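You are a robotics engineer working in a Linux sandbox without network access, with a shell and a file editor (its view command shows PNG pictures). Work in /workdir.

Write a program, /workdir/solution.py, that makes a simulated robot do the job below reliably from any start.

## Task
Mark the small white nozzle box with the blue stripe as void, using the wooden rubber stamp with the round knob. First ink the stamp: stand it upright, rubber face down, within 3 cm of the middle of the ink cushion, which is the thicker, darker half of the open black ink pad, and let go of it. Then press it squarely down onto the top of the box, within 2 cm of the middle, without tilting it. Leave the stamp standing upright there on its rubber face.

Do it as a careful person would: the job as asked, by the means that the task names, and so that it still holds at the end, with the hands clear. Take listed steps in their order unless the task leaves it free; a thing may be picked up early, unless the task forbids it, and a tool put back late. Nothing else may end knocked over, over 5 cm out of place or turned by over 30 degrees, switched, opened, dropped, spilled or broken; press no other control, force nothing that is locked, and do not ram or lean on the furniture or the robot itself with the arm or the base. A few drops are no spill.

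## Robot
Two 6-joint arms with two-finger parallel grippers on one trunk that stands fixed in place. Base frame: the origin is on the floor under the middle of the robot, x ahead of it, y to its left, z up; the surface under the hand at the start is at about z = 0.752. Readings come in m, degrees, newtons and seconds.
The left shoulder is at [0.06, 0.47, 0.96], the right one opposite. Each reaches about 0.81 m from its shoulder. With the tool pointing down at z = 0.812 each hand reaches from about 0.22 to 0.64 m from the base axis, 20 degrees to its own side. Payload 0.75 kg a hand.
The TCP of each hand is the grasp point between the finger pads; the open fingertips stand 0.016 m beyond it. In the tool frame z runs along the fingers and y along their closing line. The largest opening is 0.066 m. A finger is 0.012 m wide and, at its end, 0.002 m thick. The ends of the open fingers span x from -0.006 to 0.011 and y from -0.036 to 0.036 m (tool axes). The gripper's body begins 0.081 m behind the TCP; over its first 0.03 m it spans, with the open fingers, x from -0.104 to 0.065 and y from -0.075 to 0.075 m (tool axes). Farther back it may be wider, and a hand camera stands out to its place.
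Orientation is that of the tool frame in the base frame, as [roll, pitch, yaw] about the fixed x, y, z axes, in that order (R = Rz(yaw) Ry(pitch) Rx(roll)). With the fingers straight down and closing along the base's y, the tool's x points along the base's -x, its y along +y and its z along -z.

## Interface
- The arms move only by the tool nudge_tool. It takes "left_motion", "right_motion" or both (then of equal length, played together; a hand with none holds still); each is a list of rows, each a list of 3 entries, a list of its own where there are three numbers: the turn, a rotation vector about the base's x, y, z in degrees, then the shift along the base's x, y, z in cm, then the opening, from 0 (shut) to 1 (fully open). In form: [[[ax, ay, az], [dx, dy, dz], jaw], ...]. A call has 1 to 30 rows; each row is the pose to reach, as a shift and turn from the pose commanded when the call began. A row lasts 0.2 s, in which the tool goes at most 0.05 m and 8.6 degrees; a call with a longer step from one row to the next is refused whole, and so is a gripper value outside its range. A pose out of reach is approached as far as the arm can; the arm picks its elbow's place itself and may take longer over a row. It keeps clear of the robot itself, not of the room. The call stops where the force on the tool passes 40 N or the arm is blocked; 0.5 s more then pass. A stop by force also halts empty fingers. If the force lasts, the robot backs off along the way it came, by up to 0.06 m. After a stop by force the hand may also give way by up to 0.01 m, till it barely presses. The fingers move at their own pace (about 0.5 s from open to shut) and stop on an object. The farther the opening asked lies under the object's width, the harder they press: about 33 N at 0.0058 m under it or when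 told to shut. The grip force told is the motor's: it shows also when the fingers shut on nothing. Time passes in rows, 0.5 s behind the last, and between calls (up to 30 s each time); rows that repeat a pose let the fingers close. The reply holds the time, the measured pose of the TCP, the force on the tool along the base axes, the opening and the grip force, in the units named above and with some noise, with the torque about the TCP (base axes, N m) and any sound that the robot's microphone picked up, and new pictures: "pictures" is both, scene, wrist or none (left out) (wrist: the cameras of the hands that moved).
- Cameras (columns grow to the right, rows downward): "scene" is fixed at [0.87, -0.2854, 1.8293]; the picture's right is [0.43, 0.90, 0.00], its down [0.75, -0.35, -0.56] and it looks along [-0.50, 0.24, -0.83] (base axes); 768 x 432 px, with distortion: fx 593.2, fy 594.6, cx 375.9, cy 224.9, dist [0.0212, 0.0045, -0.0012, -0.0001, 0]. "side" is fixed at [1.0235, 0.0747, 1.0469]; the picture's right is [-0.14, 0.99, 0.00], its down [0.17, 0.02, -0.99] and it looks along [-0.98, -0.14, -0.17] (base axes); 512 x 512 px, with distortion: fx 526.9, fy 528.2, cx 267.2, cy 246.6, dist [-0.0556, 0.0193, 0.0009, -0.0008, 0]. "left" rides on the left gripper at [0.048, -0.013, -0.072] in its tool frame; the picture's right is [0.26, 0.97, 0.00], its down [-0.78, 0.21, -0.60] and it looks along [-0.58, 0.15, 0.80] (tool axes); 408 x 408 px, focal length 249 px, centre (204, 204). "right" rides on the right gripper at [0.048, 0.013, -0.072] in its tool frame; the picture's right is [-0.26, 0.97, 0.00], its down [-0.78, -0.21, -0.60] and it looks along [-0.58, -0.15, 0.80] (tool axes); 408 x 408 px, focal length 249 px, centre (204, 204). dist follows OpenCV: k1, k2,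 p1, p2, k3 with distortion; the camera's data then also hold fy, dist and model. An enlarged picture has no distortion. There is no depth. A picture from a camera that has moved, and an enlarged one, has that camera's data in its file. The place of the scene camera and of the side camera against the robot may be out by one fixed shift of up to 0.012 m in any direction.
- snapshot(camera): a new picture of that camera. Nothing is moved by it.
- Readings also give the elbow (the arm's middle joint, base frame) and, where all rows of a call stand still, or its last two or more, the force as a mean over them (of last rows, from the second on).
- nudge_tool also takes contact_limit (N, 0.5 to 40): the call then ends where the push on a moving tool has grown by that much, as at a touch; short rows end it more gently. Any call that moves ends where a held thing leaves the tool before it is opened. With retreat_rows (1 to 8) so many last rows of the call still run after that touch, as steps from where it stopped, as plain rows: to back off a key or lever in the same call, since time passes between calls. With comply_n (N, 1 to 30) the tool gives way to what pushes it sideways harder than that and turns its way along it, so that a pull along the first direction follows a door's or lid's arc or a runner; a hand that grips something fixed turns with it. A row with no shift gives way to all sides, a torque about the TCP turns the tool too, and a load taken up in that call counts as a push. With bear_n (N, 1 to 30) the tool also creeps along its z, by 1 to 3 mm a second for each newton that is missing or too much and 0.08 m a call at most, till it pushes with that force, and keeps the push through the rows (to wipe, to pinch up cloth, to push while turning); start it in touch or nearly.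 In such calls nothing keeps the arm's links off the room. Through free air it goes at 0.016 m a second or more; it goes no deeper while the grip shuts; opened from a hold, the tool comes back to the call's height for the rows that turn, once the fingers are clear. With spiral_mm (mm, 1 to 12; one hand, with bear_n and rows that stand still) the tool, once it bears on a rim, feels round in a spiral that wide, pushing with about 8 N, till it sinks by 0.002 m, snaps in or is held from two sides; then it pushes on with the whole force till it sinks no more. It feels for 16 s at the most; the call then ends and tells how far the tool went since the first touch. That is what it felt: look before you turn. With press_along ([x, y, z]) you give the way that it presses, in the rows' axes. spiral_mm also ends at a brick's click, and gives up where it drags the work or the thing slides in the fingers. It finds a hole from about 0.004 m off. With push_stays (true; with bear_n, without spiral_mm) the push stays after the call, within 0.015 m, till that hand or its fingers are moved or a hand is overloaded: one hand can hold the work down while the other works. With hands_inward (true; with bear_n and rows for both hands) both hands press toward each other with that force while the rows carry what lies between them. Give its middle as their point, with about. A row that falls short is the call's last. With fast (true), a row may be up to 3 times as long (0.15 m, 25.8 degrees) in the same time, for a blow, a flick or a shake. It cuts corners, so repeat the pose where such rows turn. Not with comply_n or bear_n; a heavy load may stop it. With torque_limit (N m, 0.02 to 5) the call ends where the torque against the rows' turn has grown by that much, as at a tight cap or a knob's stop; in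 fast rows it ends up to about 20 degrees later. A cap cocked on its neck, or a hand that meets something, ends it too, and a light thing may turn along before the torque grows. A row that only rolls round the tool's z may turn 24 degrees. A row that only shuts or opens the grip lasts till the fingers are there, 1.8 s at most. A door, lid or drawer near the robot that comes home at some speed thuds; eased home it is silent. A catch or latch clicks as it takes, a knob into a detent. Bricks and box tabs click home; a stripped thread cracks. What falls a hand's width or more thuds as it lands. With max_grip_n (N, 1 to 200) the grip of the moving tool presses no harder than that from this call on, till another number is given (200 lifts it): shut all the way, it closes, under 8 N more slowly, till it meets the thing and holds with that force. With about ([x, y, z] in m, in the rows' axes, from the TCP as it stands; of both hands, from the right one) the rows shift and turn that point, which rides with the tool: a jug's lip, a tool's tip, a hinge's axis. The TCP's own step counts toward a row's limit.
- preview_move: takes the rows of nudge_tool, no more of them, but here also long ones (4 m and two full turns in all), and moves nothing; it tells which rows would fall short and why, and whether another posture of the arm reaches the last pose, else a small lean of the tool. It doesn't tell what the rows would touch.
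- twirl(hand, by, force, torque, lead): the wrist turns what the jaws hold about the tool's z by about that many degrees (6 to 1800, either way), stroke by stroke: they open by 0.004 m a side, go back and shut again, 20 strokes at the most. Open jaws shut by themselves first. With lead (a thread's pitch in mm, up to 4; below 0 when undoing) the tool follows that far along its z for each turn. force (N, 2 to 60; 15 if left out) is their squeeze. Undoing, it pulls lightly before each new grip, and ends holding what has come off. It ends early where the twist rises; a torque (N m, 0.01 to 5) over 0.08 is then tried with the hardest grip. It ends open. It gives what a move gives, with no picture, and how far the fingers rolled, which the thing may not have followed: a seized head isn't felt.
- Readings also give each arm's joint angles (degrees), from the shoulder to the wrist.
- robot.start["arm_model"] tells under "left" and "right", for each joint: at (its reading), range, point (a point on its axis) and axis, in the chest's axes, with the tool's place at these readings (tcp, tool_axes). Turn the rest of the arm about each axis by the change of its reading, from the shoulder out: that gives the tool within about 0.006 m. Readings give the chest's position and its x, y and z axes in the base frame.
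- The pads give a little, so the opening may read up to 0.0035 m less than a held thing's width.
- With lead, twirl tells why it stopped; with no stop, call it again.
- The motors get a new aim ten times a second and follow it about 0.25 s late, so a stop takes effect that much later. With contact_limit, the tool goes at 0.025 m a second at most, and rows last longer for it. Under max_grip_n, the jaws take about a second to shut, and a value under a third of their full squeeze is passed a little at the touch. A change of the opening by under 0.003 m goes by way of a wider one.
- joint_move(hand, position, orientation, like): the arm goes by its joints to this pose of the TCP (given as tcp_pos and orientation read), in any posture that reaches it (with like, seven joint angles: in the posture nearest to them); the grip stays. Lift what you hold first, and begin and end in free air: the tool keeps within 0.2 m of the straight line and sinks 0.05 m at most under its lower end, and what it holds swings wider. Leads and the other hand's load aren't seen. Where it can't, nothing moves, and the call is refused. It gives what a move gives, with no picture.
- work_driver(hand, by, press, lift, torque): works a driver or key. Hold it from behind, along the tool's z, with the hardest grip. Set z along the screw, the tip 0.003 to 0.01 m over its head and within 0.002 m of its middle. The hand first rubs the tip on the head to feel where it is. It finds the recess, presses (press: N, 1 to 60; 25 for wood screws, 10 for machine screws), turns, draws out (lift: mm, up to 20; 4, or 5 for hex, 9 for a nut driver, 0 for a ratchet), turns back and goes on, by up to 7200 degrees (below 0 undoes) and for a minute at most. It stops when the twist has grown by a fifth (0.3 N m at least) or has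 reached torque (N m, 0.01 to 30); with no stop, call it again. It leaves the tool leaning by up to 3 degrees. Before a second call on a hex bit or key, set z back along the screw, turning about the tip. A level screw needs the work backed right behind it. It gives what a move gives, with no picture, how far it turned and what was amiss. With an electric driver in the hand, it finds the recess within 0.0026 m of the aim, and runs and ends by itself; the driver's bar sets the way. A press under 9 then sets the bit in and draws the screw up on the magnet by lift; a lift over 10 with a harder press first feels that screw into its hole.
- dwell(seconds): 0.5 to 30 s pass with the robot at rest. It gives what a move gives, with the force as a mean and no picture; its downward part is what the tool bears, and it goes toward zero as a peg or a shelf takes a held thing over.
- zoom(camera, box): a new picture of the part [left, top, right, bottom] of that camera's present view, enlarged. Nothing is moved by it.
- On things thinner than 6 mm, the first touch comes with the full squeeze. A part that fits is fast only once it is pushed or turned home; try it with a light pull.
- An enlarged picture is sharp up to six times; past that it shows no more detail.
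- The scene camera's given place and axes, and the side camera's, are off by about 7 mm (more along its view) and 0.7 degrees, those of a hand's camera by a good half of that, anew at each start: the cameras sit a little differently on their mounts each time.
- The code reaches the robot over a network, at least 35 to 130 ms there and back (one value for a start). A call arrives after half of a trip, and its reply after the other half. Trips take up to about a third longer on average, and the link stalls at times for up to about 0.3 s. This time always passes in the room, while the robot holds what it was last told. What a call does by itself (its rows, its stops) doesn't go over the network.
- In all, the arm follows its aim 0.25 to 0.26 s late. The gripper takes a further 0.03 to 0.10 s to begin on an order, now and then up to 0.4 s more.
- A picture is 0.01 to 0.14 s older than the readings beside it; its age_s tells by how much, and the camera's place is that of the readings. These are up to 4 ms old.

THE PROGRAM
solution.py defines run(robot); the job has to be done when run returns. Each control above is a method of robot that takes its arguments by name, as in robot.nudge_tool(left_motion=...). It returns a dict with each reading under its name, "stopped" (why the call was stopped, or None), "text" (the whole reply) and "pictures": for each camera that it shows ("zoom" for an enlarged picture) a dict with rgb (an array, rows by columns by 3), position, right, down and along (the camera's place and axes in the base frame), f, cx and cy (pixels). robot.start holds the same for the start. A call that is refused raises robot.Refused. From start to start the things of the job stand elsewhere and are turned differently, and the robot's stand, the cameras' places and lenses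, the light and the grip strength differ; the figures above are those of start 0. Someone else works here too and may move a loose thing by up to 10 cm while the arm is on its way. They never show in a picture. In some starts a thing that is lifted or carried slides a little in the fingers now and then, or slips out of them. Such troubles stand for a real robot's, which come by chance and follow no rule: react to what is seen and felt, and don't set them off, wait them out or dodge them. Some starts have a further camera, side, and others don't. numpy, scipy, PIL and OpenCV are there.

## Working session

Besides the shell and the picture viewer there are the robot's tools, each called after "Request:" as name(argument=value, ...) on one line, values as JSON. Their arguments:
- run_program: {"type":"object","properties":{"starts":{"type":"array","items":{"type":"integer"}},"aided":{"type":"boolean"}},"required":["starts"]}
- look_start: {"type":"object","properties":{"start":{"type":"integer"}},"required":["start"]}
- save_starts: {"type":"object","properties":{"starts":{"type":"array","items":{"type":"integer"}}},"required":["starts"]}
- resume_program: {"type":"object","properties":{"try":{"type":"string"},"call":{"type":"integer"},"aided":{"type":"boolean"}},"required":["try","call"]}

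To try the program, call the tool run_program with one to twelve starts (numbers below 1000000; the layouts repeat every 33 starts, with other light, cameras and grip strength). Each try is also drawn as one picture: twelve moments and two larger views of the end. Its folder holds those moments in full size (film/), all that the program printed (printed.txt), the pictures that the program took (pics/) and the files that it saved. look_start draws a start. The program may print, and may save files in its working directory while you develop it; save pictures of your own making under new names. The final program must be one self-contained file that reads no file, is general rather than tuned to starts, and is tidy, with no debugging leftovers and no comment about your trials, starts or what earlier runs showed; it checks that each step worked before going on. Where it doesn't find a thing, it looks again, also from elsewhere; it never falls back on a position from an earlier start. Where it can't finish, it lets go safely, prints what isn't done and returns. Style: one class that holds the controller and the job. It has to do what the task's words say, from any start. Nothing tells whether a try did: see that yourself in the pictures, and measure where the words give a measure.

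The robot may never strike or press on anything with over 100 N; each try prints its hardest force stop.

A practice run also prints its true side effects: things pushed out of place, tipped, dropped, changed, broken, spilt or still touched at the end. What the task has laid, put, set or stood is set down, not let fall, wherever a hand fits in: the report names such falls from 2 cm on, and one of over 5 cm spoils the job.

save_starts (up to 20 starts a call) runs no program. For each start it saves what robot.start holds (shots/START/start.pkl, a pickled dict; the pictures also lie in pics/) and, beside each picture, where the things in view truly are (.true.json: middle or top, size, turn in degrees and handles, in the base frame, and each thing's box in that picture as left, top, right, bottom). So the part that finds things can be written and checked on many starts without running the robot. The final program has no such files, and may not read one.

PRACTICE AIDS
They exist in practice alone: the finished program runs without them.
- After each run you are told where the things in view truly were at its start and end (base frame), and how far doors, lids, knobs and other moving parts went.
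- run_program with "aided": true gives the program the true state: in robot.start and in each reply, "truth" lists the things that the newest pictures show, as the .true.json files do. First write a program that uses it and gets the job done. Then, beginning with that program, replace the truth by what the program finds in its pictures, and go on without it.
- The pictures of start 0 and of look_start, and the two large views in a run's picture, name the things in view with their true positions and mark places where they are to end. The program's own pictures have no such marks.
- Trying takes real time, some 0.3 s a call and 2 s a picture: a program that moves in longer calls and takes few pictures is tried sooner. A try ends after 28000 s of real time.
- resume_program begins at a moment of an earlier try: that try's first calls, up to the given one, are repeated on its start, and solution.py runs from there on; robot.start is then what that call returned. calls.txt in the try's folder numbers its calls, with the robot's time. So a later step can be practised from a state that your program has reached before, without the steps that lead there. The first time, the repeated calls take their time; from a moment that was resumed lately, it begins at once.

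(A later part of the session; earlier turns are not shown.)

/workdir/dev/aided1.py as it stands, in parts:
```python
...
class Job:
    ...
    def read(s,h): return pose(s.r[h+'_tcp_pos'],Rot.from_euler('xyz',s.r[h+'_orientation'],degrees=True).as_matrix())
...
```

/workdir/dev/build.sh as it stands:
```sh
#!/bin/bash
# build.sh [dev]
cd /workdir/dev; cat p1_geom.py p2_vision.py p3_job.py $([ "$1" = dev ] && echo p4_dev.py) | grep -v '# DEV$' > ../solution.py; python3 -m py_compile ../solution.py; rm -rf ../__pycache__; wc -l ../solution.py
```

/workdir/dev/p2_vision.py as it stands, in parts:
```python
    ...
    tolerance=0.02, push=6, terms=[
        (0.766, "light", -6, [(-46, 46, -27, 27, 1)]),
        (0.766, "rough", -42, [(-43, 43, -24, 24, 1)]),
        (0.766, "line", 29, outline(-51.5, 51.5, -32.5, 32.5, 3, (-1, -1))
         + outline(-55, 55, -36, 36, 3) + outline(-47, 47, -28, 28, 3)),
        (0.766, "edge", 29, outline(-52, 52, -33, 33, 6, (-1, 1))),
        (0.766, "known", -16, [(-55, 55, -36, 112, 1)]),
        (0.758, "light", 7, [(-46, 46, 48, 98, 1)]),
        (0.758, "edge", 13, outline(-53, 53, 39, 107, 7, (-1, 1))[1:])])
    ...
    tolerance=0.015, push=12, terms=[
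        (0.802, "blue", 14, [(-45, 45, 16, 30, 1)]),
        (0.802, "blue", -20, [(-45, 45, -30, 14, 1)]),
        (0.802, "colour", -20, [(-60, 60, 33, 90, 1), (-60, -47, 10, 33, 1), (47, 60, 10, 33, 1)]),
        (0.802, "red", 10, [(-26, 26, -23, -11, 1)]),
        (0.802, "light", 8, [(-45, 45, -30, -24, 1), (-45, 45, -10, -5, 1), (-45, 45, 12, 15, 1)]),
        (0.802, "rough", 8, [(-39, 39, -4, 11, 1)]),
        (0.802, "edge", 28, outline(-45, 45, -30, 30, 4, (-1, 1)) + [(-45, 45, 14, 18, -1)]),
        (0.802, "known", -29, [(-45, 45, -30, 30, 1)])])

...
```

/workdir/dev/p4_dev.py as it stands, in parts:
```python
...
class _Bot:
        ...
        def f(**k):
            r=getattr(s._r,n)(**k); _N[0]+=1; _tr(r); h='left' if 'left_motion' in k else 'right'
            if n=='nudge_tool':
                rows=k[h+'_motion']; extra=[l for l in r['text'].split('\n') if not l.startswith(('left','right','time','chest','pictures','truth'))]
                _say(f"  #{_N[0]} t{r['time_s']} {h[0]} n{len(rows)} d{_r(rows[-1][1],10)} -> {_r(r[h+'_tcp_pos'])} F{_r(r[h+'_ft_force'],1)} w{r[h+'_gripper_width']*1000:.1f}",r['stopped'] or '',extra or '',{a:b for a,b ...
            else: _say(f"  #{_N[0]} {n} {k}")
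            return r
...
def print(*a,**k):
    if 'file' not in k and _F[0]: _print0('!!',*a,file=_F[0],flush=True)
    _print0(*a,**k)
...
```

```bash
cd /workdir && cat dev/p3_job.py && cat dev/p4_dev.py
```

```text
from p2_vision import *  # DEV


# ---------------------------------------------------------------- arms

PARKED = {hand: tool_pose([0.30, 0.42 * side, 1.05], -0.7 * side, 0) for hand, side in SIDE.items()}
ATTEMPTS = 3
EMPTY_HEIGHT = 0.96
CARRY_HEIGHT = 0.91
KNOB_IN_HAND = np.array([0.003, 0.0, -0.003])
HAND_OUTLINE = np.vstack([corners(GRIPPER_BODY), corners(((-0.008, 0.012), (-0.038, 0.038), (0.016,)))])
SEARCH_POINTS = lattice([0.30, 0.52], [0.0, -0.2, -0.4, 0.18, 0.36], [TABLE_Z]).reshape(-1, 3)


def wrist_of(hand, tool):
    """The wrist's place as seen from the shoulder, and its bearing."""
    wrist = tool[:3, 3] - HAND_LENGTH * tool[:3, 2] - SHOULDER[hand]
    return wrist, np.arctan2(wrist[1], wrist[0])


def strain(hand, tool, margin=0.0):
    """How awkward a pose is; infinite where the arm cannot take it or the hand meets the robot's base.

    A margin of 1 leaves room for the corrections that follow a plan.
    """
    wrist, bearing = wrist_of(hand, tool)
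    reach = norm(wrist)
    if not 0.2 < reach < 0.596 - 0.024 * margin:
        return np.inf
    x, _, z = place(tool, HAND_OUTLINE).T
    if np.any((x < BASE_PLATE[0][1] + 0.008 * margin) & (z < BASE_PLATE[2][1] + 0.015)):
        return np.inf
    slope = np.arccos(wrist[2] / reach)
    upper_arm = slope - np.arccos((UPPER_ARM ** 2 + reach ** 2 - FOREARM ** 2) / (2 * UPPER_ARM * reach))
    forearm = slope + np.arccos((FOREARM ** 2 + reach ** 2 - UPPER_ARM ** 2) / (2 * FOREARM * reach))
    axes = turn([0, -forearm, 0]) @ turn(-bearing * UP) @ tool[:3, :3]
    roll, bend, spin = np.degrees([np.arctan2(axes[1, 2], axes[0, 2]), np.arccos(np.clip(axes[2, 2], -1, 1)),
                                   np.arctan2(axes[2, 1], -axes[2, 0])])
    if min(2 * (80 - np.degrees(upper_arm)), 85 - abs(roll), bend - 8, 123 - bend, 155 - abs(spin)) < 10 * margin:
        return np.inf
    return 250 * max(0, reach - 0.53) + abs(roll) / 10 + (spin / 50) ** 2


def glide(hand, start, goal, step):
    """Poses from start to goal: the wrist goes straight, the hand turns the way its joints allow."""
    def heading(tool):
        bearing = wrist_of(hand, tool)[1]
        return bearing + wrap(yaw_of(tool) - bearing)

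    first, last = heading(start), heading(goal)
    rest = turn(-first * UP) @ start[:3, :3]
    tip = turn_vector(turn(-last * UP) @ goal[:3, :3] @ rest.T)
    way = goal[:3, 3] - start[:3, 3]
    count = int(1.5 * max(norm(way) / step, (abs(last - first) + norm(tip)) / 0.13)) + 1
    poses = []
    for even in np.linspace(0, 1, count + 1):
        share = even / 2 + (1 - np.cos(np.pi * even)) / 4
        axes = turn((first + share * (last - first)) * UP) @ turn(share * tip) @ rest
        swing = axes[:, 2] - (1 - share) * start[:3, 2] - share * goal[:3, 2]
        poses.append(pose(start[:3, 3] + share * way + HAND_LENGTH * swing * [1, 1, 0], axes))
    return poses


def at_height(tool, z):
    return shifted(tool, (z - tool[2, 3]) * UP)


def standing_on(spot, yaw):
    return level_pose(*spot[:3, 3], yaw)


def best_placing(hand, held, spot, margin=0.0):
    """The cost and the yaw of the easiest way to stand the held stamp on a spot, best along its length."""
    best = (np.inf, None)
    for skew in np.radians(np.arange(-180, 180, 10)):
        tool = standing_on(spot, yaw_of(spot) + skew) @ inv(held)
        cost = strain(hand, tool, margin) + 20 * np.sin(skew) ** 2
        if cost < best[0] and strain(hand, at_height(tool, CARRY_HEIGHT), margin / 2) < np.inf:
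            best = (cost, yaw_of(spot) + skew)
    return best


def best_grasp(stamp, spot):
    """The hand and its pose at the knob that take the stamp to a spot most easily; None if none does."""
    best, best_cost = None, np.inf
    knob = place(stamp, KNOB)
    for lean, hand, heading in product(np.radians([0, 10, 18, 25, 31, 37, 43]), SIDE,
                                       np.radians(np.arange(-180, 180, 10))):
        tool = tool_pose(knob, heading, lean)
        tool = shifted(tool, -tool[:3, :3] @ KNOB_IN_HAND)
        cost = 60 * lean ** 2 + max(strain(hand, tool, 0.8), strain(hand, at_height(tool, CARRY_HEIGHT)))
        if cost < best_cost:
            cost += best_placing(hand, inv(tool) @ stamp, spot, 1.0)[0]
            if cost < best_cost:
                best, best_cost = (hand, tool), cost
    return best


# ---------------------------------------------------------------- the job

class StampJob:
    """Inks the stamp and presses it onto the box. A step that goes wrong raises RuntimeError."""

    def __init__(self, robot):
        self.robot = robot
        self.readings = robot.start
        self.jaw = dict.fromkeys(SIDE, 1.0)
        self.hand = None      # the hand at work; the other one is parked
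        self.held = None      # the stamp's pose in that hand's axes while it holds it
        self.inked = False
        self.last_seen = {}
        self.hole = None      # one hole of the table, which anchors the common frame
        self.mount = {hand: [-0.04 * np.sum((MOUNT_SHIFTS / 0.0035) ** 2, 1)] for hand in SIDE}
        self.errors = {hand: [] for hand in SIDE}
        self.error = {hand: np.eye(4) for hand in SIDE}
        self.views = {hand: self.wrist_view(hand) for hand in SIDE}

    # ------------------------------------------------------------ readings and pictures

    def read_tool(self, hand):
        axes = Rotation.from_euler("xyz", self.readings[f"{hand}_orientation"], degrees=True)
        return pose(self.readings[f"{hand}_tcp_pos"], axes.as_matrix())

    def tool(self, hand):
        """The hand's true pose: its reading, corrected by the error last seen."""
        read, error = self.read_tool(hand), self.error[hand]
        return pose(read[:3, 3] + error[:3, 3], error[:3, :3] @ read[:3, :3])

    def opening(self, hand):
        return self.readings[f"{hand}_gripper_width"]

    def hide_robot(self, view, hands):
        if view.frame[0, 3] < BASE_PLATE[0][1]:
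            hide(view, [corners(BASE_PLATE)])
        for hand in hands:
            elbow = np.array(self.readings[f"{hand}_elbow"])
            hide(view, arm_solids(hand, elbow, self.read_tool(hand), self.opening(hand)))

    def wrist_view(self, hand):
        """The hand's newest picture in the common frame; it also tells the error of the hand's reading."""
        view, read = make_view(self.readings["pictures"][hand]), self.read_tool(hand)
        if self.opening(hand) > FULL_OPENING - 0.002 and len(self.mount[hand]) < 5:
            self.mount[hand].append(mount_evidence(view, read))
        view.frame = shifted(view.frame, view.frame[:3, :3] @ MOUNT_SHIFTS[sum(self.mount[hand]).argmax()])
        view.mount = inv(read) @ view.frame
        hide_own_fingers(view, read, self.opening(hand))
        view.open_field = view.clear.copy()
        self.hide_robot(view, set(SIDE) - {hand})

        joints = np.array(self.readings[f"{hand}_joint angles"])
        known = self.errors[hand]
        if known:
            self.error[hand] = min(reversed(known), key=lambda seen: norm(seen[0] - joints))[1]
        view.frame = self.tool(hand) @ view.mount
        view.grid = fit_grid(view, np.radians(6 if known else 9))
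        if view.grid:
            self.hole = view.grid.hole if self.hole is None else self.hole
            shift = np.append(wrap(self.hole - view.grid.hole, HOLE_PITCH), view.grid.rise)
            true = shifted(turned(view.frame, view.grid.turn, view.frame[:3, 3]), shift) @ inv(view.mount)
            self.error[hand] = pose(true[:3, 3] - read[:3, 3], true[:3, :3] @ read[:3, :3].T)
            known.append((joints, self.error[hand]))
            view.frame = true @ view.mount
        return view

    def scene_view(self):
        """The work area as the fixed camera sees it, good to a few centimetres."""
        whole = make_view(self.robot.start["pictures"]["scene"])
        pixels = project(whole, corners((*WORK_AREA.T, (TABLE_Z, TABLE_Z + 0.1))))
        box = np.clip([pixels.min(0), pixels.max(0)], 0, whole.clear.shape[::-1]).astype(int)
        view = make_view(self.robot.zoom(camera="scene", box=box.ravel().tolist())["pictures"]["zoom"])
        self.hide_robot(view, SIDE)
        return view

    def look(self):
        """A picture from the working hand. A held stamp is measured in it and then masked."""
        self.stay(1, pictures="wrist")
        view = self.views[self.hand] = self.wrist_view(self.hand)
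        if self.held is not None:
            self.measure_hold(view)
            hide_stamp(view, self.tool(self.hand) @ self.held)
        return view

    # ------------------------------------------------------------ motion

    def send(self, rows, **options):
        self.readings = self.robot.nudge_tool(**{f"{self.hand}_motion": rows}, **options)
        if self.readings["stopped"]:
            raise RuntimeError(f"the {self.hand} hand was stopped ({self.readings['stopped']})")
        if self.held is not None and self.opening(self.hand) < 0.012:
            raise RuntimeError("the stamp left the fingers")

    def stay(self, count, **options):
        self.send([[[0, 0, 0], [0, 0, 0], self.jaw[self.hand]]] * count, **options)

    def grip(self, jaw):
        self.jaw[self.hand] = jaw
        self.stay(3)

    def move(self, goal, tolerance=np.inf):
        """Go to a true pose; as the joints lag and stick, go again while it is missed by over `tolerance`."""
        error = self.error[self.hand]
        aim = pose(goal[:3, 3] - error[:3, 3], error[:3, :3].T @ goal[:3, :3])
        for _ in range(4):
            path = glide(self.hand, self.read_tool(self.hand), aim, 0.035 if self.held is None else 0.022)
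            for first in range(0, len(path) - 1, 28):
                start, *poses = path[first:first + 29]
                rows = [[np.degrees(turn_vector(tool[:3, :3] @ start[:3, :3].T)).tolist(),
                         (100 * (tool[:3, 3] - start[:3, 3])).tolist(), self.jaw[self.hand]] for tool in poses]
                self.send(rows + rows[-1:] * 2)
            if self.miss(goal) < tolerance:
                return

    def miss(self, goal):
        """How far the hand is from a pose; a turn counts by what it moves the stamp's face."""
        tool = self.tool(self.hand)
        return max(norm(tool[:3, 3] - goal[:3, 3]), 0.08 * angle_between(tool, goal))

    def rise(self):
        """Go straight up to where the hand and its load clear everything on the table."""
        tool, height = self.tool(self.hand), EMPTY_HEIGHT if self.held is None else CARRY_HEIGHT
        if tool[2, 3] < height - 0.02:
            self.move(at_height(tool, height), 0.015)

    def use(self, hand):
        """Make a hand the working one, parking the one that worked before."""
        if self.hand not in (None, hand):
            self.rise()
            self.move(PARKED[self.hand])
        self.hand = hand

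    # ------------------------------------------------------------ finding things

    def face(self, point):
        """Bring the working hand to where its camera sees a point well; a held stamp stays upright."""
        view, tool = self.views[self.hand], self.tool(self.hand)
        bearing = np.arctan2(*(point - SHOULDER[self.hand])[1::-1])
        if self.held is None:
            height = EMPTY_HEIGHT
            stances = [tool_pose([0, 0, 0], bearing, lean) for lean in np.radians([-10, 0, 10, 20, 30])]
        else:
            height = CARRY_HEIGHT
            upright = inv(self.held)
            stances = [turned(upright, (bearing - yaw_of(upright) + aside) * UP, np.zeros(3))
                       for aside in np.radians(np.arange(-60, 61, 20))]
        blank = SimpleNamespace(**{**vars(view), "frame": view.mount, "clear": np.ones_like(view.clear)})
        hide_own_fingers(blank, np.eye(4), self.opening(self.hand))
        if self.held is not None:
            hide_stamp(blank, self.held)
        room = cv2.distanceTransform(np.pad(blank.clear, 1), cv2.DIST_L2, 3)[1:-1, 1:-1]
        span = np.arange(-0.3, 0.301, 0.02)
        places = lattice(point[0] + span, point[1] + span, [height])[:, :, 0]
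        options = []
        for stance in stances:
            local = (point - places) @ stance[:3, :3]
            distance = norm(local - view.mount[:3, 3], axis=-1)
            free = sample(room, project(blank, local)) / view.focal * depth_of(blank, local)
            worth = np.minimum(free, 0.085) - 0.3 * distance
            options += [(w, p, stance) for w, p in zip(worth[free > 0.01], places[free > 0.01]) if p[0] > 0.2]
        for _, position, stance in sorted(options, key=lambda option: -option[0]):
            goal = pose(position, stance[:3, :3])
            if strain(self.hand, goal, 0.8) < 16:
                self.rise()
                self.move(goal, 0.02)
                return True
        return False

    def seek(self, name, find):
        """Find a thing with a hand's camera: where it was, else where the fixed camera shows it, else anywhere.

        `find(view, middle, half)` gives a sighting or None. Returns the pose and the view that showed it.
        """
        def places():
            if name in self.last_seen:
                yield self.last_seen[name][:3, 3]
            for _ in range(2):
                sighting = find(self.scene_view(), WORK_AREA.mean(0), np.ptp(WORK_AREA, axis=0) / 2)
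                if sighting:
                    yield sighting.pose[:3, 3]
                if self.held is None:
                    self.use(None)
            yield from SEARCH_POINTS

        for point in places():
            for _ in range(3):
                if self.held is None:
                    self.use("left" if point[1] > 0.05 else "right")
                if not self.face(point):
                    break
                view = self.look()
                sighting = find(view, point[:2], 0.15)
                if sighting and sighting.sure:
                    self.last_seen[name] = sighting.pose
                    return sighting.pose, view
                if not sighting or norm(sighting.pose[:2, 3] - point[:2]) < 0.015:
                    break
                point = sighting.pose[:3, 3]
        raise RuntimeError(f"the {name} was not found")

    def seek_flat(self, thing):
        def find(view, middle, half):
            sighting = find_flat(thing, view, middle, half)
            sighting.sure = sighting.merit > 5 and sighting.shown > 0.7
            return sighting if sighting.merit > 2 else None

        return self.seek(thing.name, find)[0]

    def seek_stamp(self):
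        def find(view, *_):
            sighting = find_stamp(view)
            if sighting:
                sighting.sure = sighting.overlap > 0.72 and sighting.shown > 0.85
            return sighting

        return self.seek("stamp", find)

    # ------------------------------------------------------------ taking the stamp

    def measure_hold(self, view):
        """Follow the stamp if it has slid or turned between the pads."""
        tool = self.tool(self.hand)
        fit = fit_stamp(view, tool @ self.held, [0.004, 0.0005, 0.004, 0.08, 0.08, 0.08], tool[:3, :3])
        if fit.overlap < 0.6:
            raise RuntimeError("the stamp is not seen in the fingers")
        held = inv(tool) @ fit.pose
        if norm(held[:3, 3] - self.held[:3, 3]) > 0.003 or angle_between(held, self.held) > 0.05:
            self.held = held

    def pick(self, hand, grasp, stamp):
        """Come down on the knob in stages, aiming anew at each, and shut the fingers on it."""
        self.use(hand)
        self.rise()
        self.move(at_height(shifted(grasp, -0.10 * grasp[:3, 2]), EMPTY_HEIGHT))
        for distance, tolerance in ((0.10, 0.02), (0.04, 0.006), (0.0, 0.003)):
            for _ in range(4):
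                goal = shifted(grasp, -distance * grasp[:3, 2])
                self.move(goal, tolerance)
                view = self.look()
                fit = fit_stamp(view, stamp, [0.02, 0.02, 0.006, 0.03, 0.03, 0.2])
                if fit.overlap < 0.75:
                    fit = find_stamp(view)
                if fit is None or apart(fit.pose, stamp) > 0.03 or abs(tilt_of(fit.pose) - tilt_of(stamp)) > 0.3:
                    raise RuntimeError("the stamp is no longer where it stood")
                grasp = shifted(grasp, place(fit.pose, KNOB) - place(stamp, KNOB))
                stamp = fit.pose
                if self.miss(shifted(grasp, -distance * grasp[:3, 2])) < 1.2 * tolerance:
                    break
        self.grip(0.0)
        if not 0.02 < self.opening(hand) < 0.036:
            raise RuntimeError("the fingers did not shut on the knob")
        knob = place(inv(self.tool(hand)), place(stamp, KNOB)) * [1, 0, 1]
        axes = self.tool(hand)[:3, :3].T @ turn(yaw_of(stamp) * UP)
        self.held = pose(knob - axes @ KNOB, axes)
        self.look()
        self.rise()

    # ------------------------------------------------------------ setting it down

    def hover(self, thing, spot):
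        """Lower the stamp to just over a spot, checking on the way that the thing is still there.

        Returns the spot as last seen, or None if it seems to have gone.
        """
        _, yaw = best_placing(self.hand, self.held, spot)
        if yaw is None:
            raise RuntimeError(f"the {thing.name} is out of this hold's reach")

        def goal(gap):
            return shifted(standing_on(spot, yaw) @ inv(self.held), gap * UP)

        self.move(at_height(goal(0), CARRY_HEIGHT), 0.015)
        for gap, tolerance in ((0.035, 0.008), (0.012, 0.003)):
            for _ in range(4):
                self.move(goal(gap), tolerance)
                view = self.look()
                here = find_flat(thing, view, spot[:2, 3], 0.009, yaw_of(spot) + np.radians([-5, 0, 5]))
                if here.merit > 5:
                    spot = here.pose
                if self.miss(goal(gap)) < 1.3 * tolerance:
                    break
        return spot

    def press(self, thing):
        """Bear straight down on the stamp and check that its face rests on the thing's top."""
        self.stay(15, bear_n=thing.push, press_along=[0, 0, -1])
        self.look()
        stamp = self.last_seen["stamp"] = self.tool(self.hand) @ self.held
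        if abs(stamp[2, 3] - thing.top) > 0.009:
            raise RuntimeError(f"the stamp did not come to rest on the {thing.name}")

    def let_go(self):
        """Open the fingers and draw them off the knob."""
        self.held = None
        self.grip(1.0)
        tool = self.tool(self.hand)
        self.move(shifted(tool, -0.07 * tool[:3, 2]), 0.02)
        self.rise()

    # ------------------------------------------------------------ the steps

    def stamp_on(self, thing):
        """Take the stamp, press it onto a thing, let go, and check how it stands."""
        if self.held is None:
            spot = self.seek_flat(thing)
            stamp, _ = self.seek_stamp()
            if tilt_of(stamp) > 0.5:
                raise RuntimeError("the stamp lies on its side")
            plan = best_grasp(stamp, spot)
            if plan is None:
                raise RuntimeError(f"no hand reaches both the stamp and the {thing.name}")
            self.pick(*plan, stamp)
        spot = self.hover(thing, self.seek_flat(thing))
        self.press(thing)
        self.let_go()
        stamp, view = self.seek_stamp()
        hide_stamp(view, stamp)
        seen = find_flat(thing, view, stamp[:2, 3], 0.12)
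        if seen.merit > 6:
            spot = seen.pose
        if apart(stamp, spot) > thing.tolerance or tilt_of(stamp) > 0.15 or abs(stamp[2, 3] - thing.top) > 0.012:
            raise RuntimeError(f"the stamp does not stand on the middle of the {thing.name}")

    def recover(self):
        """Back off after a setback, keeping the stamp if it is still in the fingers."""
        if self.hand is None:
            return
        if self.held is not None and self.opening(self.hand) > 0.012:
            self.rise()
            return
        if self.held is not None:
            self.inked = False
            self.last_seen.pop("stamp", None)
        self.let_go()

    def run(self):
        for attempt in range(ATTEMPTS):
            try:
                if attempt:
                    self.recover()
                else:
                    for hand in (*SIDE, None):
                        self.use(hand)
                if not self.inked:
                    self.stamp_on(PAD)
                    self.inked = True
                self.stamp_on(BOX)
                self.use(None)
                return
            except (RuntimeError, self.robot.Refused) as trouble:
                print(f"Setback: {trouble}")


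def run(robot):
    StampJob(robot).run()
from p3_job import *  # DEV
import pickle as _pk, time as _tm, traceback as _tb
_LOG=[]; _F=[None]; _T={}; _N=[0]
def _say(*a): print(*a,file=_F[0],flush=True)
def _r(x,k=1000): return str(np.round(np.asarray(x,float)*k).astype(int).tolist()).replace(', ',',')
def _p(P): return f"{_r(P[:3,3])} y{np.degrees(yaw_of(P)):.0f} t{np.degrees(tilt_of(P)):.1f}"
def _tr(r):
    for t in r.get('truth',[]): _T['cushion' if 'top' in t and t['name']=='ink pad' else t['name']]=t
def _ts(n):
    t=_T.get(n)
    return '' if not t else f" TRUE {_r(t.get('top') or t['centre'])} y{t['yaw']} t{t.get('tilt')}"
class _Bot:
    def __init__(s,r): s._r=r; s.start=r.start; s.Refused=r.Refused; _tr(r.start)
    def __getattr__(s,n):
        def f(**k):
            r=getattr(s._r,n)(**k); _N[0]+=1; _tr(r); h='left' if 'left_motion' in k else 'right'
            if n=='nudge_tool':
                rows=k[h+'_motion']; extra=[l for l in r['text'].split('\n') if not l.startswith(('left','right','time','chest','pictures','truth'))]
                _say(f"  #{_N[0]} t{r['time_s']} {h[0]} n{len(rows)} d{_r(rows[-1][1],10)} -> {_r(r[h+'_tcp_pos'])} F{_r(r[h+'_ft_force'],1)} w{r[h+'_gripper_width']*1000:.1f}",r['stopped'] or '',extra or '',{a:b for a,b in k.items() if 'motion' not in a and a!='pictures'} or '')
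            else: _say(f"  #{_N[0]} {n} {k}")
            return r
        return f
def _wrapf(name,fmt):
    f=globals()[name]
    def g(*a,**k):
        t=_tm.process_time(); r=f(*a,**k); m=fmt(r,*a)
        if m: _say('   ',name,m,f"({_tm.process_time()-t:.1f}s)")
        return r
    globals()[name]=g
_IN=[0]
def _fs(r,*a): return None if _IN[0] else f"{_p(r.pose)} ov{r.overlap:.2f} sh{r.shown:.2f}"+_ts('rubber stamp')
_find0=find_stamp
def find_stamp(*a):
    _IN[0]=1; r=_find0(*a); _IN[0]=0; return r
_wrapf('fit_stamp',_fs); _wrapf('find_stamp',lambda r,*a:_fs(r) if r else 'None')
_wrapf('find_flat',lambda r,th,v,m,h,*a:f"{th.name[-3:]} h{np.max(h):.2f} {_p(r.pose)} m{r.merit:.1f} sh{r.shown:.2f}"+_ts('cushion' if th is PAD else 'nozzle box'))
_wrapf('best_grasp',lambda r,*a:'None' if not r else f"{r[0]} head{np.degrees(yaw_of(r[1])):.0f} lean{180-np.degrees(tilt_of(r[1])):.0f}")
def _wrapm(name):
    f=getattr(StampJob,name)
    def g(s,*a,**k):
        if name not in('wrist_view','scene_view'): _say(name.upper(),*[x.name for x in a if hasattr(x,'name')])
        r=f(s,*a,**k)
        if name in('wrist_view','scene_view'):
            h=a[0] if a else 'scene'; import copy; v=copy.copy(r); v.clear=r.clear.copy(); v.n=_N[0]; v.cam=h; v.T=dict(_T); v.held=s.held; v.tool=s.tool(h) if a else None; _LOG.append(v)
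            if a: _say(f"    view{len(_LOG)-1} {h[0]} grid {r.grid.count if r.grid else None} err {_r(s.error[h][:3,3])} {_r(turn_vector(s.error[h][:3,:3]),57.3)}")
            else: _say(f"    view{len(_LOG)-1} scene {r.rgb.shape}")
        return r
    setattr(StampJob,name,g)
for _m in dir(StampJob):
    if _m in('wrist_view','scene_view','seek_flat','seek_stamp','pick','hover','press','let_go','stamp_on','recover','put_aside','stand_up','set_down'): _wrapm(_m)
_print0=print
def print(*a,**k):
    if 'file' not in k and _F[0]: _print0('!!',*a,file=_F[0],flush=True)
    _print0(*a,**k)
_run0=run
def run(robot):
    _F[0]=open('trace.txt','w'); _LOG.clear(); _N[0]=0; _T.clear(); t=_tm.process_time()
    try: _run0(_Bot(robot))
    except Exception as e: _say(_tb.format_exc()); print('EXC',repr(e))
    finally: _pk.dump(_LOG,open('views.pkl','wb')); print('calls',_N[0],'views',len(_LOG),'cpu',round(_tm.process_time()-t))
```

```bash
cd /workdir && ls runs/009_start101 runs/009_start101/film | head -40; cat runs/009_start101/trace.txt | head -120; cat dev/common.py; cat dev/show.py
```

```text
runs/009_start101:
calls.txt
film
film.png
pics
printed.txt
solution.py
trace.txt
views.pkl

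runs/009_start101/film:
00_0s.png
01_17s.png
02_30s.png
03_43s.png
04_59s.png
05_73s.png
06_95s.png
07_106s.png
08_121s.png
09_136s.png
10_151s.png
11_168s.png
    view0 l grid 65 err [3,-1,-4] [1,-2,-2]
    view1 r grid 52 err [4,5,-4] [0,1,1]
  #1 t6.8 l n22 d[-57,432,96] -> [301,422,1063] F[13,-3,4] w65.8   
  #2 t9.7 r n11 d[-76,-7,26] -> [299,-425,1052] F[11,2,4] w65.8   
STAMP_ON ink cushion
SEEK_FLAT ink cushion
  #3 zoom {'camera': 'scene', 'box': [162, 0, 768, 432]}
    view2 scene (435, 768, 3)
    find_flat ion h0.52 [482,-120,766] y-110 t0.0 m22.8 sh1.00 (2.4s)
  #4 t16.5 r n18 d[159,320,-88] -> [454,-107,960] F[-18,-18,-6] w65.8   
  #5 t17.4 r n1 d[0,0,0] -> [454,-107,960] F[-17,-17,-6] w65.8   
    view3 r grid 72 err [6,1,-4] [-1,1,1]
    find_flat ion h0.15 [488,-114,766] y-110 t0.0 m21.5 sh1.00 (1.0s)
SEEK_STAMP
  #6 zoom {'camera': 'scene', 'box': [162, 0, 768, 432]}
    view4 scene (435, 768, 3)
    find_stamp [340,-39,752] y89 t0.1 ov0.89 sh1.00 (1.7s)
  #7 t23.7 r n9 d[-140,67,4] -> [316,-41,953] F[6,8,-4] w65.8   
  #8 t24.6 r n1 d[0,0,0] -> [316,-41,953] F[8,12,-1] w65.8   
    view5 r grid 69 err [7,0,-5] [-1,0,2]
    find_stamp [347,-33,753] y90 t0.3 ov0.90 sh1.00 (1.1s)
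    best_grasp right head60 lean10 (0.2s)
PICK
  #9 t28.5 r n5 d[18,-4,12] -> [332,-41,963] F[10,18,2] w65.8   
  #10 t30.1 r n5 d[2,-4,-48] -> [334,-47,929] F[4,7,5] w65.8   
  #11 t30.9 r n1 d[0,0,0] -> [334,-47,929] F[4,7,3] w65.8   
    view6 r grid 55 err [6,0,-5] [-1,0,1]
    fit_stamp [347,-34,754] y90 t0.2 ov0.91 sh1.00 (0.4s)
  #12 t34.2 r n6 d[4,10,-72] -> [338,-37,862] F[-2,-2,5] w65.8   
  #13 t35.1 r n1 d[0,0,0] -> [338,-37,862] F[-1,-3,5] w65.8   
    view7 r grid 43 err [6,0,-5] [-1,0,1]
    fit_stamp [346,-33,752] y90 t0.2 ov0.91 sh1.00 (0.5s)
  #14 t37.6 r n5 d[4,7,-46] -> [342,-33,813] F[-7,-12,4] w65.8   
  #15 t38.8 r n3 d[0,3,3] -> [341,-30,814] F[-6,-10,4] w65.8   
  #16 t39.7 r n1 d[0,0,0] -> [341,-30,814] F[-5,-10,3] w65.8   
    view8 r grid 27 err [6,-1,-5] [-1,0,2]
    fit_stamp [347,-33,751] y90 t0.2 ov0.91 sh1.00 (0.4s)
  #17 t41.9 r n3 d[0,0,0] -> [342,-29,814] F[-7,-11,2] w27.0   
  #18 t42.7 r n1 d[0,0,0] -> [342,-29,814] F[-6,-12,2] w27.0   
    view9 r grid None err [6,-1,-5] [-1,0,2]
    fit_stamp [348,-33,750] y90 t1.1 ov0.90 sh0.84 (0.5s)
  #19 t46.0 r n9 d[0,0,101] -> [338,-28,895] F[-1,-1,-9] w27.0   
  #20 t47.4 r n4 d[4,-1,20] -> [342,-28,916] F[5,8,-5] w27.0   
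SEEK_FLAT ink cushion
  #21 t51.5 r n17 d[99,-185,-1] -> [443,-209,923] F[12,10,-2] w27.0   
  #22 t52.4 r n1 d[0,0,0] -> [443,-209,923] F[13,10,-3] w27.0   
    view10 r grid 21 err [6,1,-5] [-1,1,1]
    fit_stamp [448,-211,860] y30 t2.6 ov0.91 sh0.84 (0.3s)
    find_flat ion h0.15 [488,-114,766] y-110 t0.0 m20.3 sh1.00 (0.6s)
HOVER ink cushion
  #23 t56.5 r n11 d[41,97,-8] -> [484,-116,925] F[-16,-13,-3] w27.0   
  #24 t58.6 r n7 d[1,4,-61] -> [487,-111,867] F[3,2,5] w27.0   
  #25 t59.4 r n1 d[0,0,0] -> [487,-111,867] F[2,1,5] w27.0   
    view11 r grid None err [6,0,-5] [-1,0,1]
    fit_stamp [492,-114,804] y70 t1.0 ov0.91 sh0.84 (0.3s)
    find_flat ion h0.01 [491,-114,766] y-110 t0.0 m10.2 sh0.41 (0.1s)
  #26 t61.6 r n4 d[0,0,-26] -> [487,-111,841] F[2,2,5] w27.0   
  #27 t62.5 r n1 d[0,0,0] -> [487,-111,841] F[0,2,4] w27.0   
    view12 r grid 14 err [5,-1,-3] [-1,1,2]
    fit_stamp [489,-114,781] y71 t0.6 ov0.91 sh0.84 (0.4s)
    find_flat ion h0.01 [488,-114,766] y-110 t0.0 m10.4 sh0.35 (0.2s)
PRESS ink cushion
  #28 t67.0 r n15 d[0,0,0] -> [489,-109,827] F[6,5,10] w27.0   {'bear_n': 6, 'press_along': [0, 0, -1]}
  #29 t67.9 r n1 d[0,0,0] -> [489,-109,827] F[6,4,10] w27.0   
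    view13 r grid 12 err [4,-4,0] [-1,1,2]
    fit_stamp [489,-114,769] y71 t1.1 ov0.90 sh0.84 (0.4s)
LET_GO
  #30 t70.9 r n3 d[0,0,0] -> [489,-109,827] F[-1,-2,0] w66.1   
  #31 t72.6 r n5 d[-9,-10,69] -> [475,-121,869] F[11,10,-6] w66.1   
  #32 t74.0 r n4 d[5,2,27] -> [478,-121,890] F[1,1,-8] w66.1   
  #33 t75.7 r n5 d[0,0,70] -> [482,-118,962] F[-1,-1,-8] w66.1   
SEEK_STAMP
  #34 t77.4 r n5 d[-17,7,-2] -> [465,-111,982] F[-19,-18,-7] w66.1   
  #35 t78.6 r n3 d[0,1,-22] -> [467,-109,960] F[-10,-9,-3] w66.1   
  #36 t79.5 r n1 d[0,0,0] -> [467,-109,959] F[-8,-7,-1] w66.1   
    view14 r grid 65 err [6,1,-4] [-1,1,1]
    find_stamp [491,-110,767] y70 t0.2 ov0.90 sh1.00 (1.3s)
    find_flat ion h0.12 [488,-113,766] y-110 t0.0 m17.9 sh0.51 (1.6s)
STAMP_ON nozzle box
SEEK_FLAT nozzle box
  #37 zoom {'camera': 'scene', 'box': [162, 0, 768, 432]}
    view15 scene (435, 768, 3)
    find_flat box h0.52 [506,-222,802] y-150 t0.0 m2.8 sh0.16 (3.0s)
  #38 t88.7 r n9 d[-26,-134,5] -> [440,-242,956] F[14,9,1] w66.1   
  #39 t89.5 r n1 d[0,0,0] -> [440,-242,956] F[12,9,0] w66.1   
    view16 r grid 56 err [5,2,-4] [-1,1,1]
    find_flat box h0.15 [503,-114,802] y-115 t0.0 m1.6 sh0.63 (0.9s)
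  #40 t94.5 r n13 d[-145,-181,98] -> [296,-421,1062] F[2,2,-7] w66.1   
  #41 zoom {'camera': 'scene', 'box': [162, 0, 768, 432]}
    view17 scene (435, 768, 3)
    find_flat box h0.52 [290,-249,802] y95 t0.0 m12.3 sh1.00 (2.7s)
  #42 t100.0 r n10 d[-71,129,-99] -> [224,-294,969] F[4,5,5] w66.1   
  #43 t100.8 r n1 d[0,0,0] -> [223,-294,969] F[4,4,4] w66.1   
    view18 r grid 71 err [6,1,-4] [-2,0,1]
    find_flat box h0.15 [299,-243,802] y95 t0.0 m12.2 sh1.00 (0.9s)
SEEK_STAMP
  #44 t106.1 r n15 d[242,183,-5] -> [464,-110,957] F[-20,-17,-7] w66.1   
  #45 t106.9 r n1 d[0,0,0] -> [464,-110,957] F[-20,-17,-6] w66.1   
    view19 r grid 70 err [6,1,-4] [-1,1,1]
    find_stamp [492,-110,767] y70 t0.1 ov0.89 sh1.00 (1.3s)
    best_grasp right head30 lean10 (0.3s)
PICK
  #46 t111.1 r n7 d[9,-8,7] -> [475,-117,950] F[19,17,3] w66.1   
  #47 t112.4 r n3 d[-1,-1,-22] -> [473,-120,929] F[18,16,1] w66.1   
  #48 t113.2 r n1 d[0,0,0] -> [473,-120,929] F[17,15,0] w66.1   
    view20 r grid 48 err [7,0,-4] [-1,1,2]
    fit_stamp [492,-111,766] y71 t0.2 ov0.90 sh1.00 (0.5s)
  #49 t116.0 r n5 d[9,7,-60] -> [481,-112,889] F[2,4,6] w66.1   
  #50 t117.3 r n3 d[1,-1,-21] -> [480,-114,865] F[-14,-11,1] w66.1   
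  #51 t118.1 r n1 d[0,0,0] -> [480,-114,865] F[-13,-11,0] w66.1   
    view21 r grid 36 err [6,0,-3] [-1,1,2]
    fit_stamp [491,-111,767] y70 t0.4 ov0.90 sh1.00 (0.5s)
  #52 t120.6 r n4 d[8,5,-36] -> [488,-108,828] F[-14,-12,2] w66.1   
  #53 t121.4 r n1 d[0,0,0] -> [488,-108,828] F[-13,-12,2] w66.1   
    view22 r grid 32 err [6,-1,-3] [-1,1,2]
    fit_stamp [491,-112,767] y70 t0.2 ov0.89 sh1.00 (0.5s)
  #54 t124.0 r n3 d[0,0,0] -> [489,-107,828] F[-8,-7,3] w26.8   
  #55 t124.9 r n1 d[0,0,0] -> [489,-107,828] F[-7,-6,3] w26.8   
    view23 r grid 14 err [5,-2,-2] [-1,1,2]
    fit_stamp [490,-112,768] y71 t0.5 ov0.91 sh0.84 (0.4s)
import json,pickle,glob,numpy as np,cv2,os
def load(i):
    s=pickle.load(open(f'/workdir/shots/{i}/start.pkl','rb'))
    T={}
    for f in glob.glob(f'/workdir/shots/{i}/pics/*.true.json'):
        for t in json.load(open(f))['things']:
            n=t['name']
            if n=='ink pad' and 'top' in t: n='cushion'
            T.setdefault(n,t)
    return s,T
def allshots():
    return sorted(int(os.path.basename(d)) for d in glob.glob('/workdir/shots/*'))
def sheet(ims,cols,path):
    h=max(i.shape[0] for i in ims); w=max(i.shape[1] for i in ims)
    rows=(len(ims)+cols-1)//cols
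    S=np.zeros((rows*h,cols*w,3),np.uint8)
    for k,i in enumerate(ims):
        S[k//cols*h:k//cols*h+i.shape[0],k%cols*w:k%cols*w+i.shape[1]]=i
    cv2.imwrite(path,S[:,:,::-1])
from common import *
import sys
def show(run,tags=None,cams=('left','right'),size=300,cols=5,out='s1.png'):
    L=pickle.load(open(f'/workdir/runs/{run}/log.pkl','rb')); ims=[]
    for k,e in enumerate(L):
        t,r=e[0],e[1]
        if tags and not any(t.startswith(x) for x in tags): continue
        for c in cams:
            if c in r.get('pictures',{}):
                im=r['pictures'][c]['rgb']; im=cv2.resize(im,(size,size*im.shape[0]//im.shape[1]),interpolation=cv2.INTER_AREA); cv2.putText(im,f'{k} {t}',(5,15),0,0.5,(255,255,0),1); ims.append(im)
    sheet(ims,cols,out)
if __name__=='__main__': show(sys.argv[1],sys.argv[2].split(',') if len(sys.argv)>2 else None)
```

View /workdir/runs/009_start101/film.png

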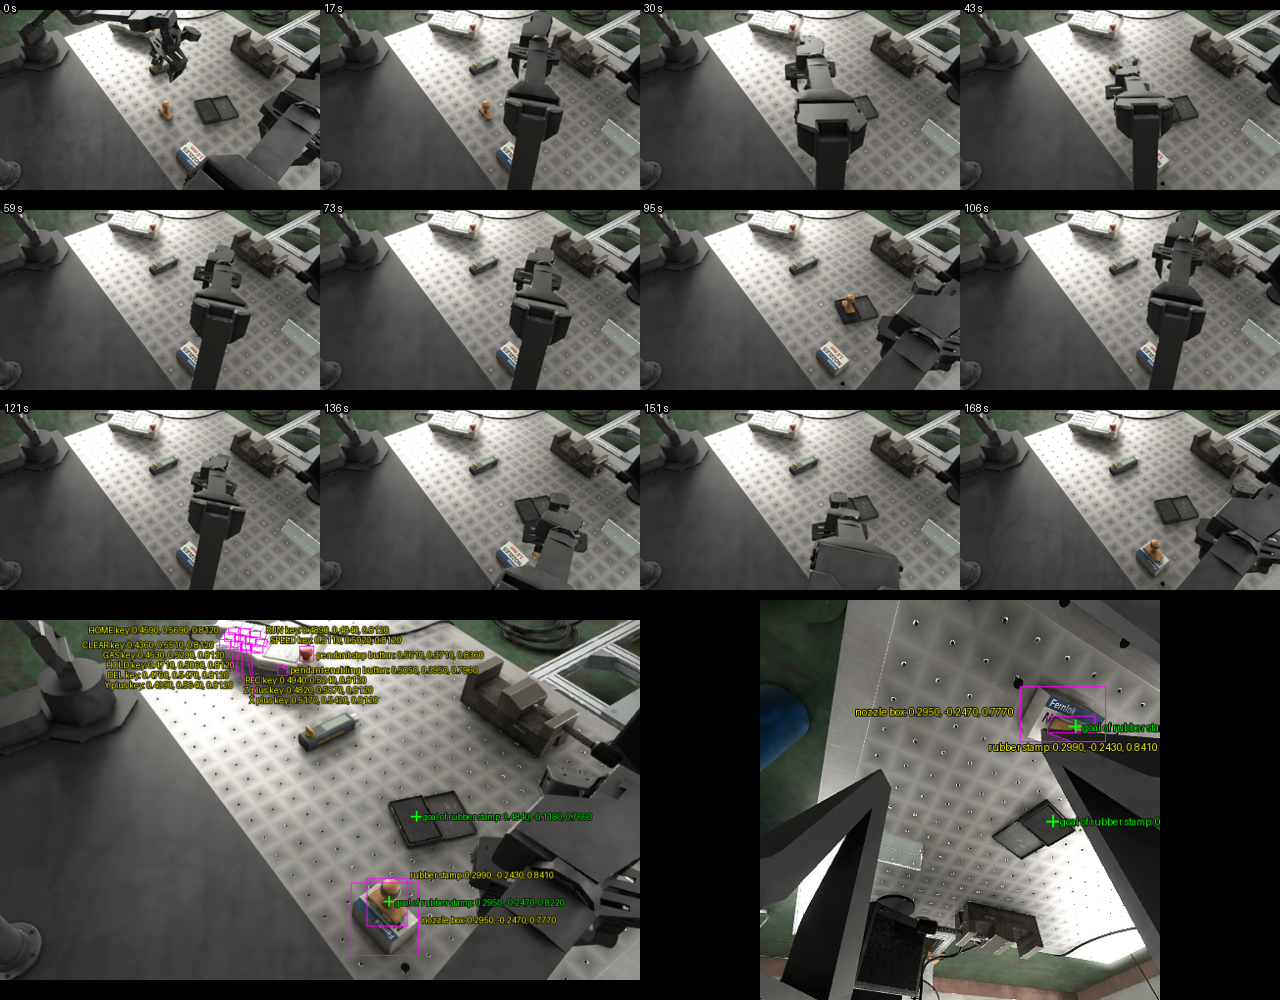

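```bash
cd /workdir/dev && cat train.py && python3 -c "
import cv2,numpy as np
a=cv2.imread('../runs/009_start101/film/00_0s.png');b=cv2.imread('../runs/009_start101/film/06_95s.png');print(a.shape)
cv2.imwrite('s1.png',np.hstack([a,b]))"
```

```text
from common import *
from p2_vision import *
from tm import tpose
import sys,time,re
from multiprocessing import Pool
from scipy.ndimage import maximum_filter
n={'c':'cushion','b':'nozzle box'}[sys.argv[1]]; M=PAD if n=='cushion' else BOX
def term_maps(thing,view,middle,half,yaws):
    step, reach = 3, 126
    counts = np.ceil(np.broadcast_to(half, 2) * 1000 / step).astype(int)
    xs, ys = (m + np.arange(-n * step - reach, n * step + reach + 1) / 1000 for m, n in zip(middle, counts))
    coarse=lambda image: cv2.blur(image, (step, step))[::step, ::step].astype(np.float32)
    levels = {z: level_cues(view, xs, ys, z) for z in {term[0] for term in thing.terms}}
    for z, name, weight, rectangles in thing.terms:
        cue, slanted = coarse(levels[z][name]), coarse(levels[z]["slanted edge"]); mask = step ** 2 * coarse(stencil(rectangles, reach))
        yield np.array([cv2.matchTemplate(np.float32(cue*np.cos(2*y)+slanted*np.sin(2*y)) if name=="edge" else cue, cv2.warpAffine(mask,cv2.getRotationMatrix2D((reach//step,)*2,np.degrees(y),1),mask.shape),cv2.TM_CCORR) for y in yaws])
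V=[v for v in pickle.load(open('A.pkl','rb')) if v.cam!='side' and v.grid][:120]
for v in pickle.load(open('B.pkl','rb')):
    if v.cam!='side' and v.grid and v.tag.split()[0] in('view','aside','hover','low','after','park'):
        S=tpose(v,'rubber stamp'); v.focal=v.focal[0]; hide_stamp(v,S); V.append(v)
for v in V: v.focal=float(np.ravel(v.focal)[0]); v.F=tpose(v,n)
for d in sorted(glob.glob('../runs/009_*')):
    m=re.search(r'find_flat %s h0.15 \[(-?\d+),(-?\d+),\d+\] y(-?\d+)'%M.name[-3:],open(d+'/trace.txt').read())
    if m:
        for k,v in enumerate(pickle.load(open(d+'/views.pkl','rb'))):
            if v.cam=='scene' or k<2: continue
            v.F=level_pose(int(m[1])/1e3,int(m[2])/1e3,M.top,np.radians(int(m[3]))); v.name=d[-3:]+f'.{k}'; v.tag='held' if v.held is not None else 'empty'
            if v.held is not None: hide_stamp(v,v.tool@v.held)
            else: v.clear[cv2.dilate(np.uint8(wood_in(v)>.5),np.ones((7,7),np.uint8))>0]=0
            V.append(v)
YW=np.radians(np.arange(0,360,5)); W0=np.array([t[2] for t in M.terms],np.float32)
def job(k):
    v=V[k]; F=v.F
    if F is None: return None
    vis=sample(v.clear,project(v,place(F,lattice(np.linspace(-.047,.047,9),np.linspace(-.03,.03,9),[0])[:,:,0]))).mean()
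    if vis<0.15: return None
    rs=np.random.RandomState(k); mid=F[:2,3]+rs.uniform(-.02,.02,2)
    X=np.stack(list(term_maps(M,v,mid,0.12,YW)),-1)
    c=X.shape[1]//2; g=lattice(YW,mid[0]+(np.arange(X.shape[1])-c)*.003,mid[1]+(np.arange(X.shape[1])-c)*.003)
    d=np.hypot(g[...,1]-F[0,3],g[...,2]-F[1,3]); a=np.abs(wrap(g[...,0]-yaw_of(F)))
    pos=(d<0.007)&(a<0.08); neg=(d>0.016)|((np.abs(wrap(a,np.pi))>0.4) if n=='cushion' else (a>0.4))
    keep=np.zeros(d.shape,bool)
    for t in range(8):
        s=X@(W0*(1+(t>0)*0.6*rs.randn(len(W0)))).astype(np.float32); s[~neg]=-1e9; pk=np.flatnonzero((s==maximum_filter(s,3))&neg); keep.flat[pk[np.argsort(-s.flat[pk])[:50]]]=True
    moved=[]
    for t in range(12):
        an=rs.uniform(0,7); e=F[:2,3]+rs.uniform(.025,.09)*np.array([np.cos(an),np.sin(an)]); ya=yaw_of(F)+rs.uniform(-.2,.2)*(t%2)
        w=(np.abs(g[...,1]-e[0])<.01)&(np.abs(g[...,2]-e[1])<.01)&(np.abs(wrap(g[...,0]-ya))<.13); moved.append(X[w])
    return v.name,v.cam,v.tag,vis,X[pos],X[keep],np.c_[d[keep]*1000,np.degrees(a[keep])],moved
if __name__=='__main__':
    cv2.setNumThreads(1)
    with Pool(2) as P: R=[r for r in P.map(job,range(len(V)),4) if r]
    pickle.dump(R,open(f'tr_{sys.argv[1]}.pkl','wb')); print(len(R))
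(400, 640, 3)
```

View /workdir/dev/s1.png

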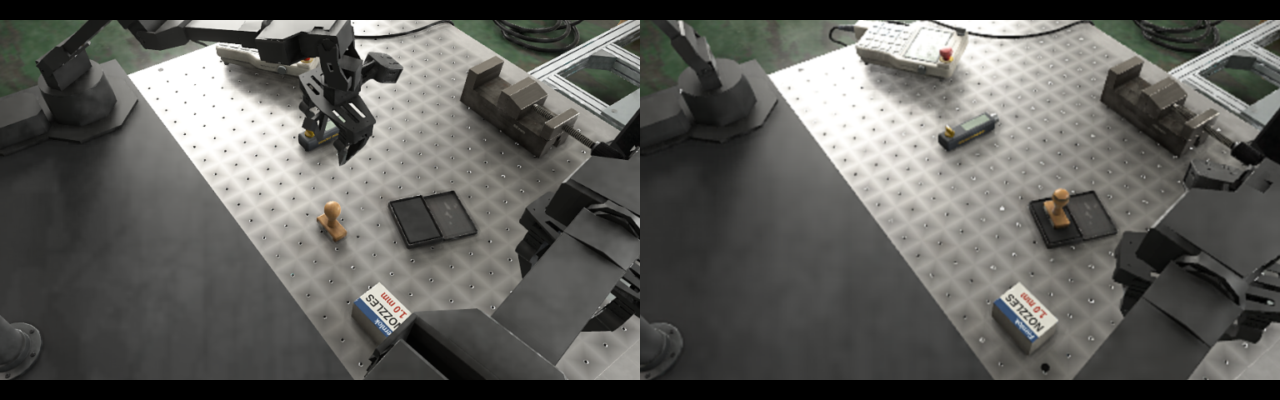

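```bash
cd /workdir/dev && cat fitw.py && python3 - <<'E'
import re
s=open('train.py').read()
s=s.replace("""for d in sorted(glob.glob('../runs/009_*')):
    m=re.search(r'find_flat %s h0.15 \\[(-?\\d+),(-?\\d+),\\d+\\] y(-?\\d+)'%M.name[-3:],open(d+'/trace.txt').read())
    if m:""","""for d in sorted(os.path.dirname(f) for f in glob.glob('../runs/*/views.pkl') if int(f.split('/')[2][:3])>=9):
    ms=re.findall(r'(find_flat) %s h0.15 \\[(-?\\d+),(-?\\d+),\\d+\\] y(-?\\d+) t\\S+ m(\\S+)'%M.name[-3:],open(d+'/trace.txt').read())
    m=max(ms,key=lambda m:float(m[4])) if ms else None
    if m and float(m[4])>7 and all(abs(int(k[1])-int(m[1]))+abs(int(k[2])-int(m[2]))<15 for k in ms if float(k[4])>7):""")
open('train.py','w').write(s)
s=open('p2_vision.py').read()
for a,b in [('"light", -6,','"light", -16,'),('"rough", -42,','"rough", -50,'),('"edge", 29,','"edge", 28,'),('"known", -16,','"known", -14,'),('(0.758, "light", 7,','(0.758, "light", 2,'),
 ('"blue", 14,','"blue", 9,'),('"colour", -20,','"colour", -28,'),('"red", 10,','"red", 14,'),('(0.802, "light", 8,','(0.802, "light", 9,'),('(0.802, "rough", 8,','(0.802, "rough", 6,'),('(0.802, "edge", 28,','(0.802, "edge", 40,'),('"known", -29,','"known", -30,')]:
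    assert s.count(a)==1,a; s=s.replace(a,b)
open('p2_vision.py','w').write(s)
s=open('p3_job.py').read()
s=s.replace("sighting.merit > 5 and sighting.shown > 0.7","sighting.merit > 7.5 and sighting.shown > 0.7")
open('p3_job.py','w').write(s)
E
./build.sh dev
```

```text
from common import *
from p2_vision import *
from scipy.optimize import minimize
import sys
from scipy.special import logsumexp,softmax
R=pickle.load(open(f'tr_{sys.argv[1]}.pkl','rb')); M=PAD if sys.argv[1]=='c' else BOX; W0=np.array([t[2] for t in M.terms],float)
def fit():
    def loss(w):
        L=0.004*(w-W0)@(w-W0)+0.002*w@w; G=0.008*(w-W0)+0.004*w
        for _,_,_,vis,P,N,_,_ in R:
            i=(P@w).argmax(); X=np.vstack([P[i],N,0*w]); s=X@w+np.r_[np.zeros(len(X)-1),9*vis]; l=logsumexp(s)-s[0]
            L+=3*np.log(1+l/3); G=G+(softmax(s)@X-X[0])/(1+l/3)
            X=np.vstack([0*w,N]); s=X@w; s[0]=3; l=logsumexp(s)-3; L+=0.3*3*np.log(1+l/3); G=G+0.3/(1+l/3)*(softmax(s)@X)
        return L,G
    return minimize(loss,W0,jac=True,method='L-BFGS-B').x
def report(w):
    o=[(r[0],r[1][:2],r[2][:5],round(float(r[3]),2),round(float((r[4]@w).max()),1),round(float((r[5]@w).max()),1),r[6][(r[5]@w).argmax()].astype(int).tolist()) for r in R]
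    for c in (True,False):
      for lo,hi in((0.15,0.3),(0.3,0.7),(0.7,1.1)):
        x=np.array([e[4:6] for e in o if (e[1]=='sc')==c and lo<=e[3]<hi]).reshape(-1,2)
        if len(x): print('scene' if c else 'wrist',lo,len(x),'pos',np.percentile(x[:,0],[0,10,50]).round(1),'neg',np.percentile(x[:,1],[50,90,100]).round(1),'wrong',np.sum(x[:,0]<x[:,1]),np.sum(x[:,0]+2<x[:,1]))
    print([e for e in o if e[4]<e[5] or e[4]<5 and e[3]>.7][:14])
if __name__=='__main__':
    print('old',W0); report(W0); w=fit().round(); print('new',w.tolist()); report(w)
1019 ../solution.py
```

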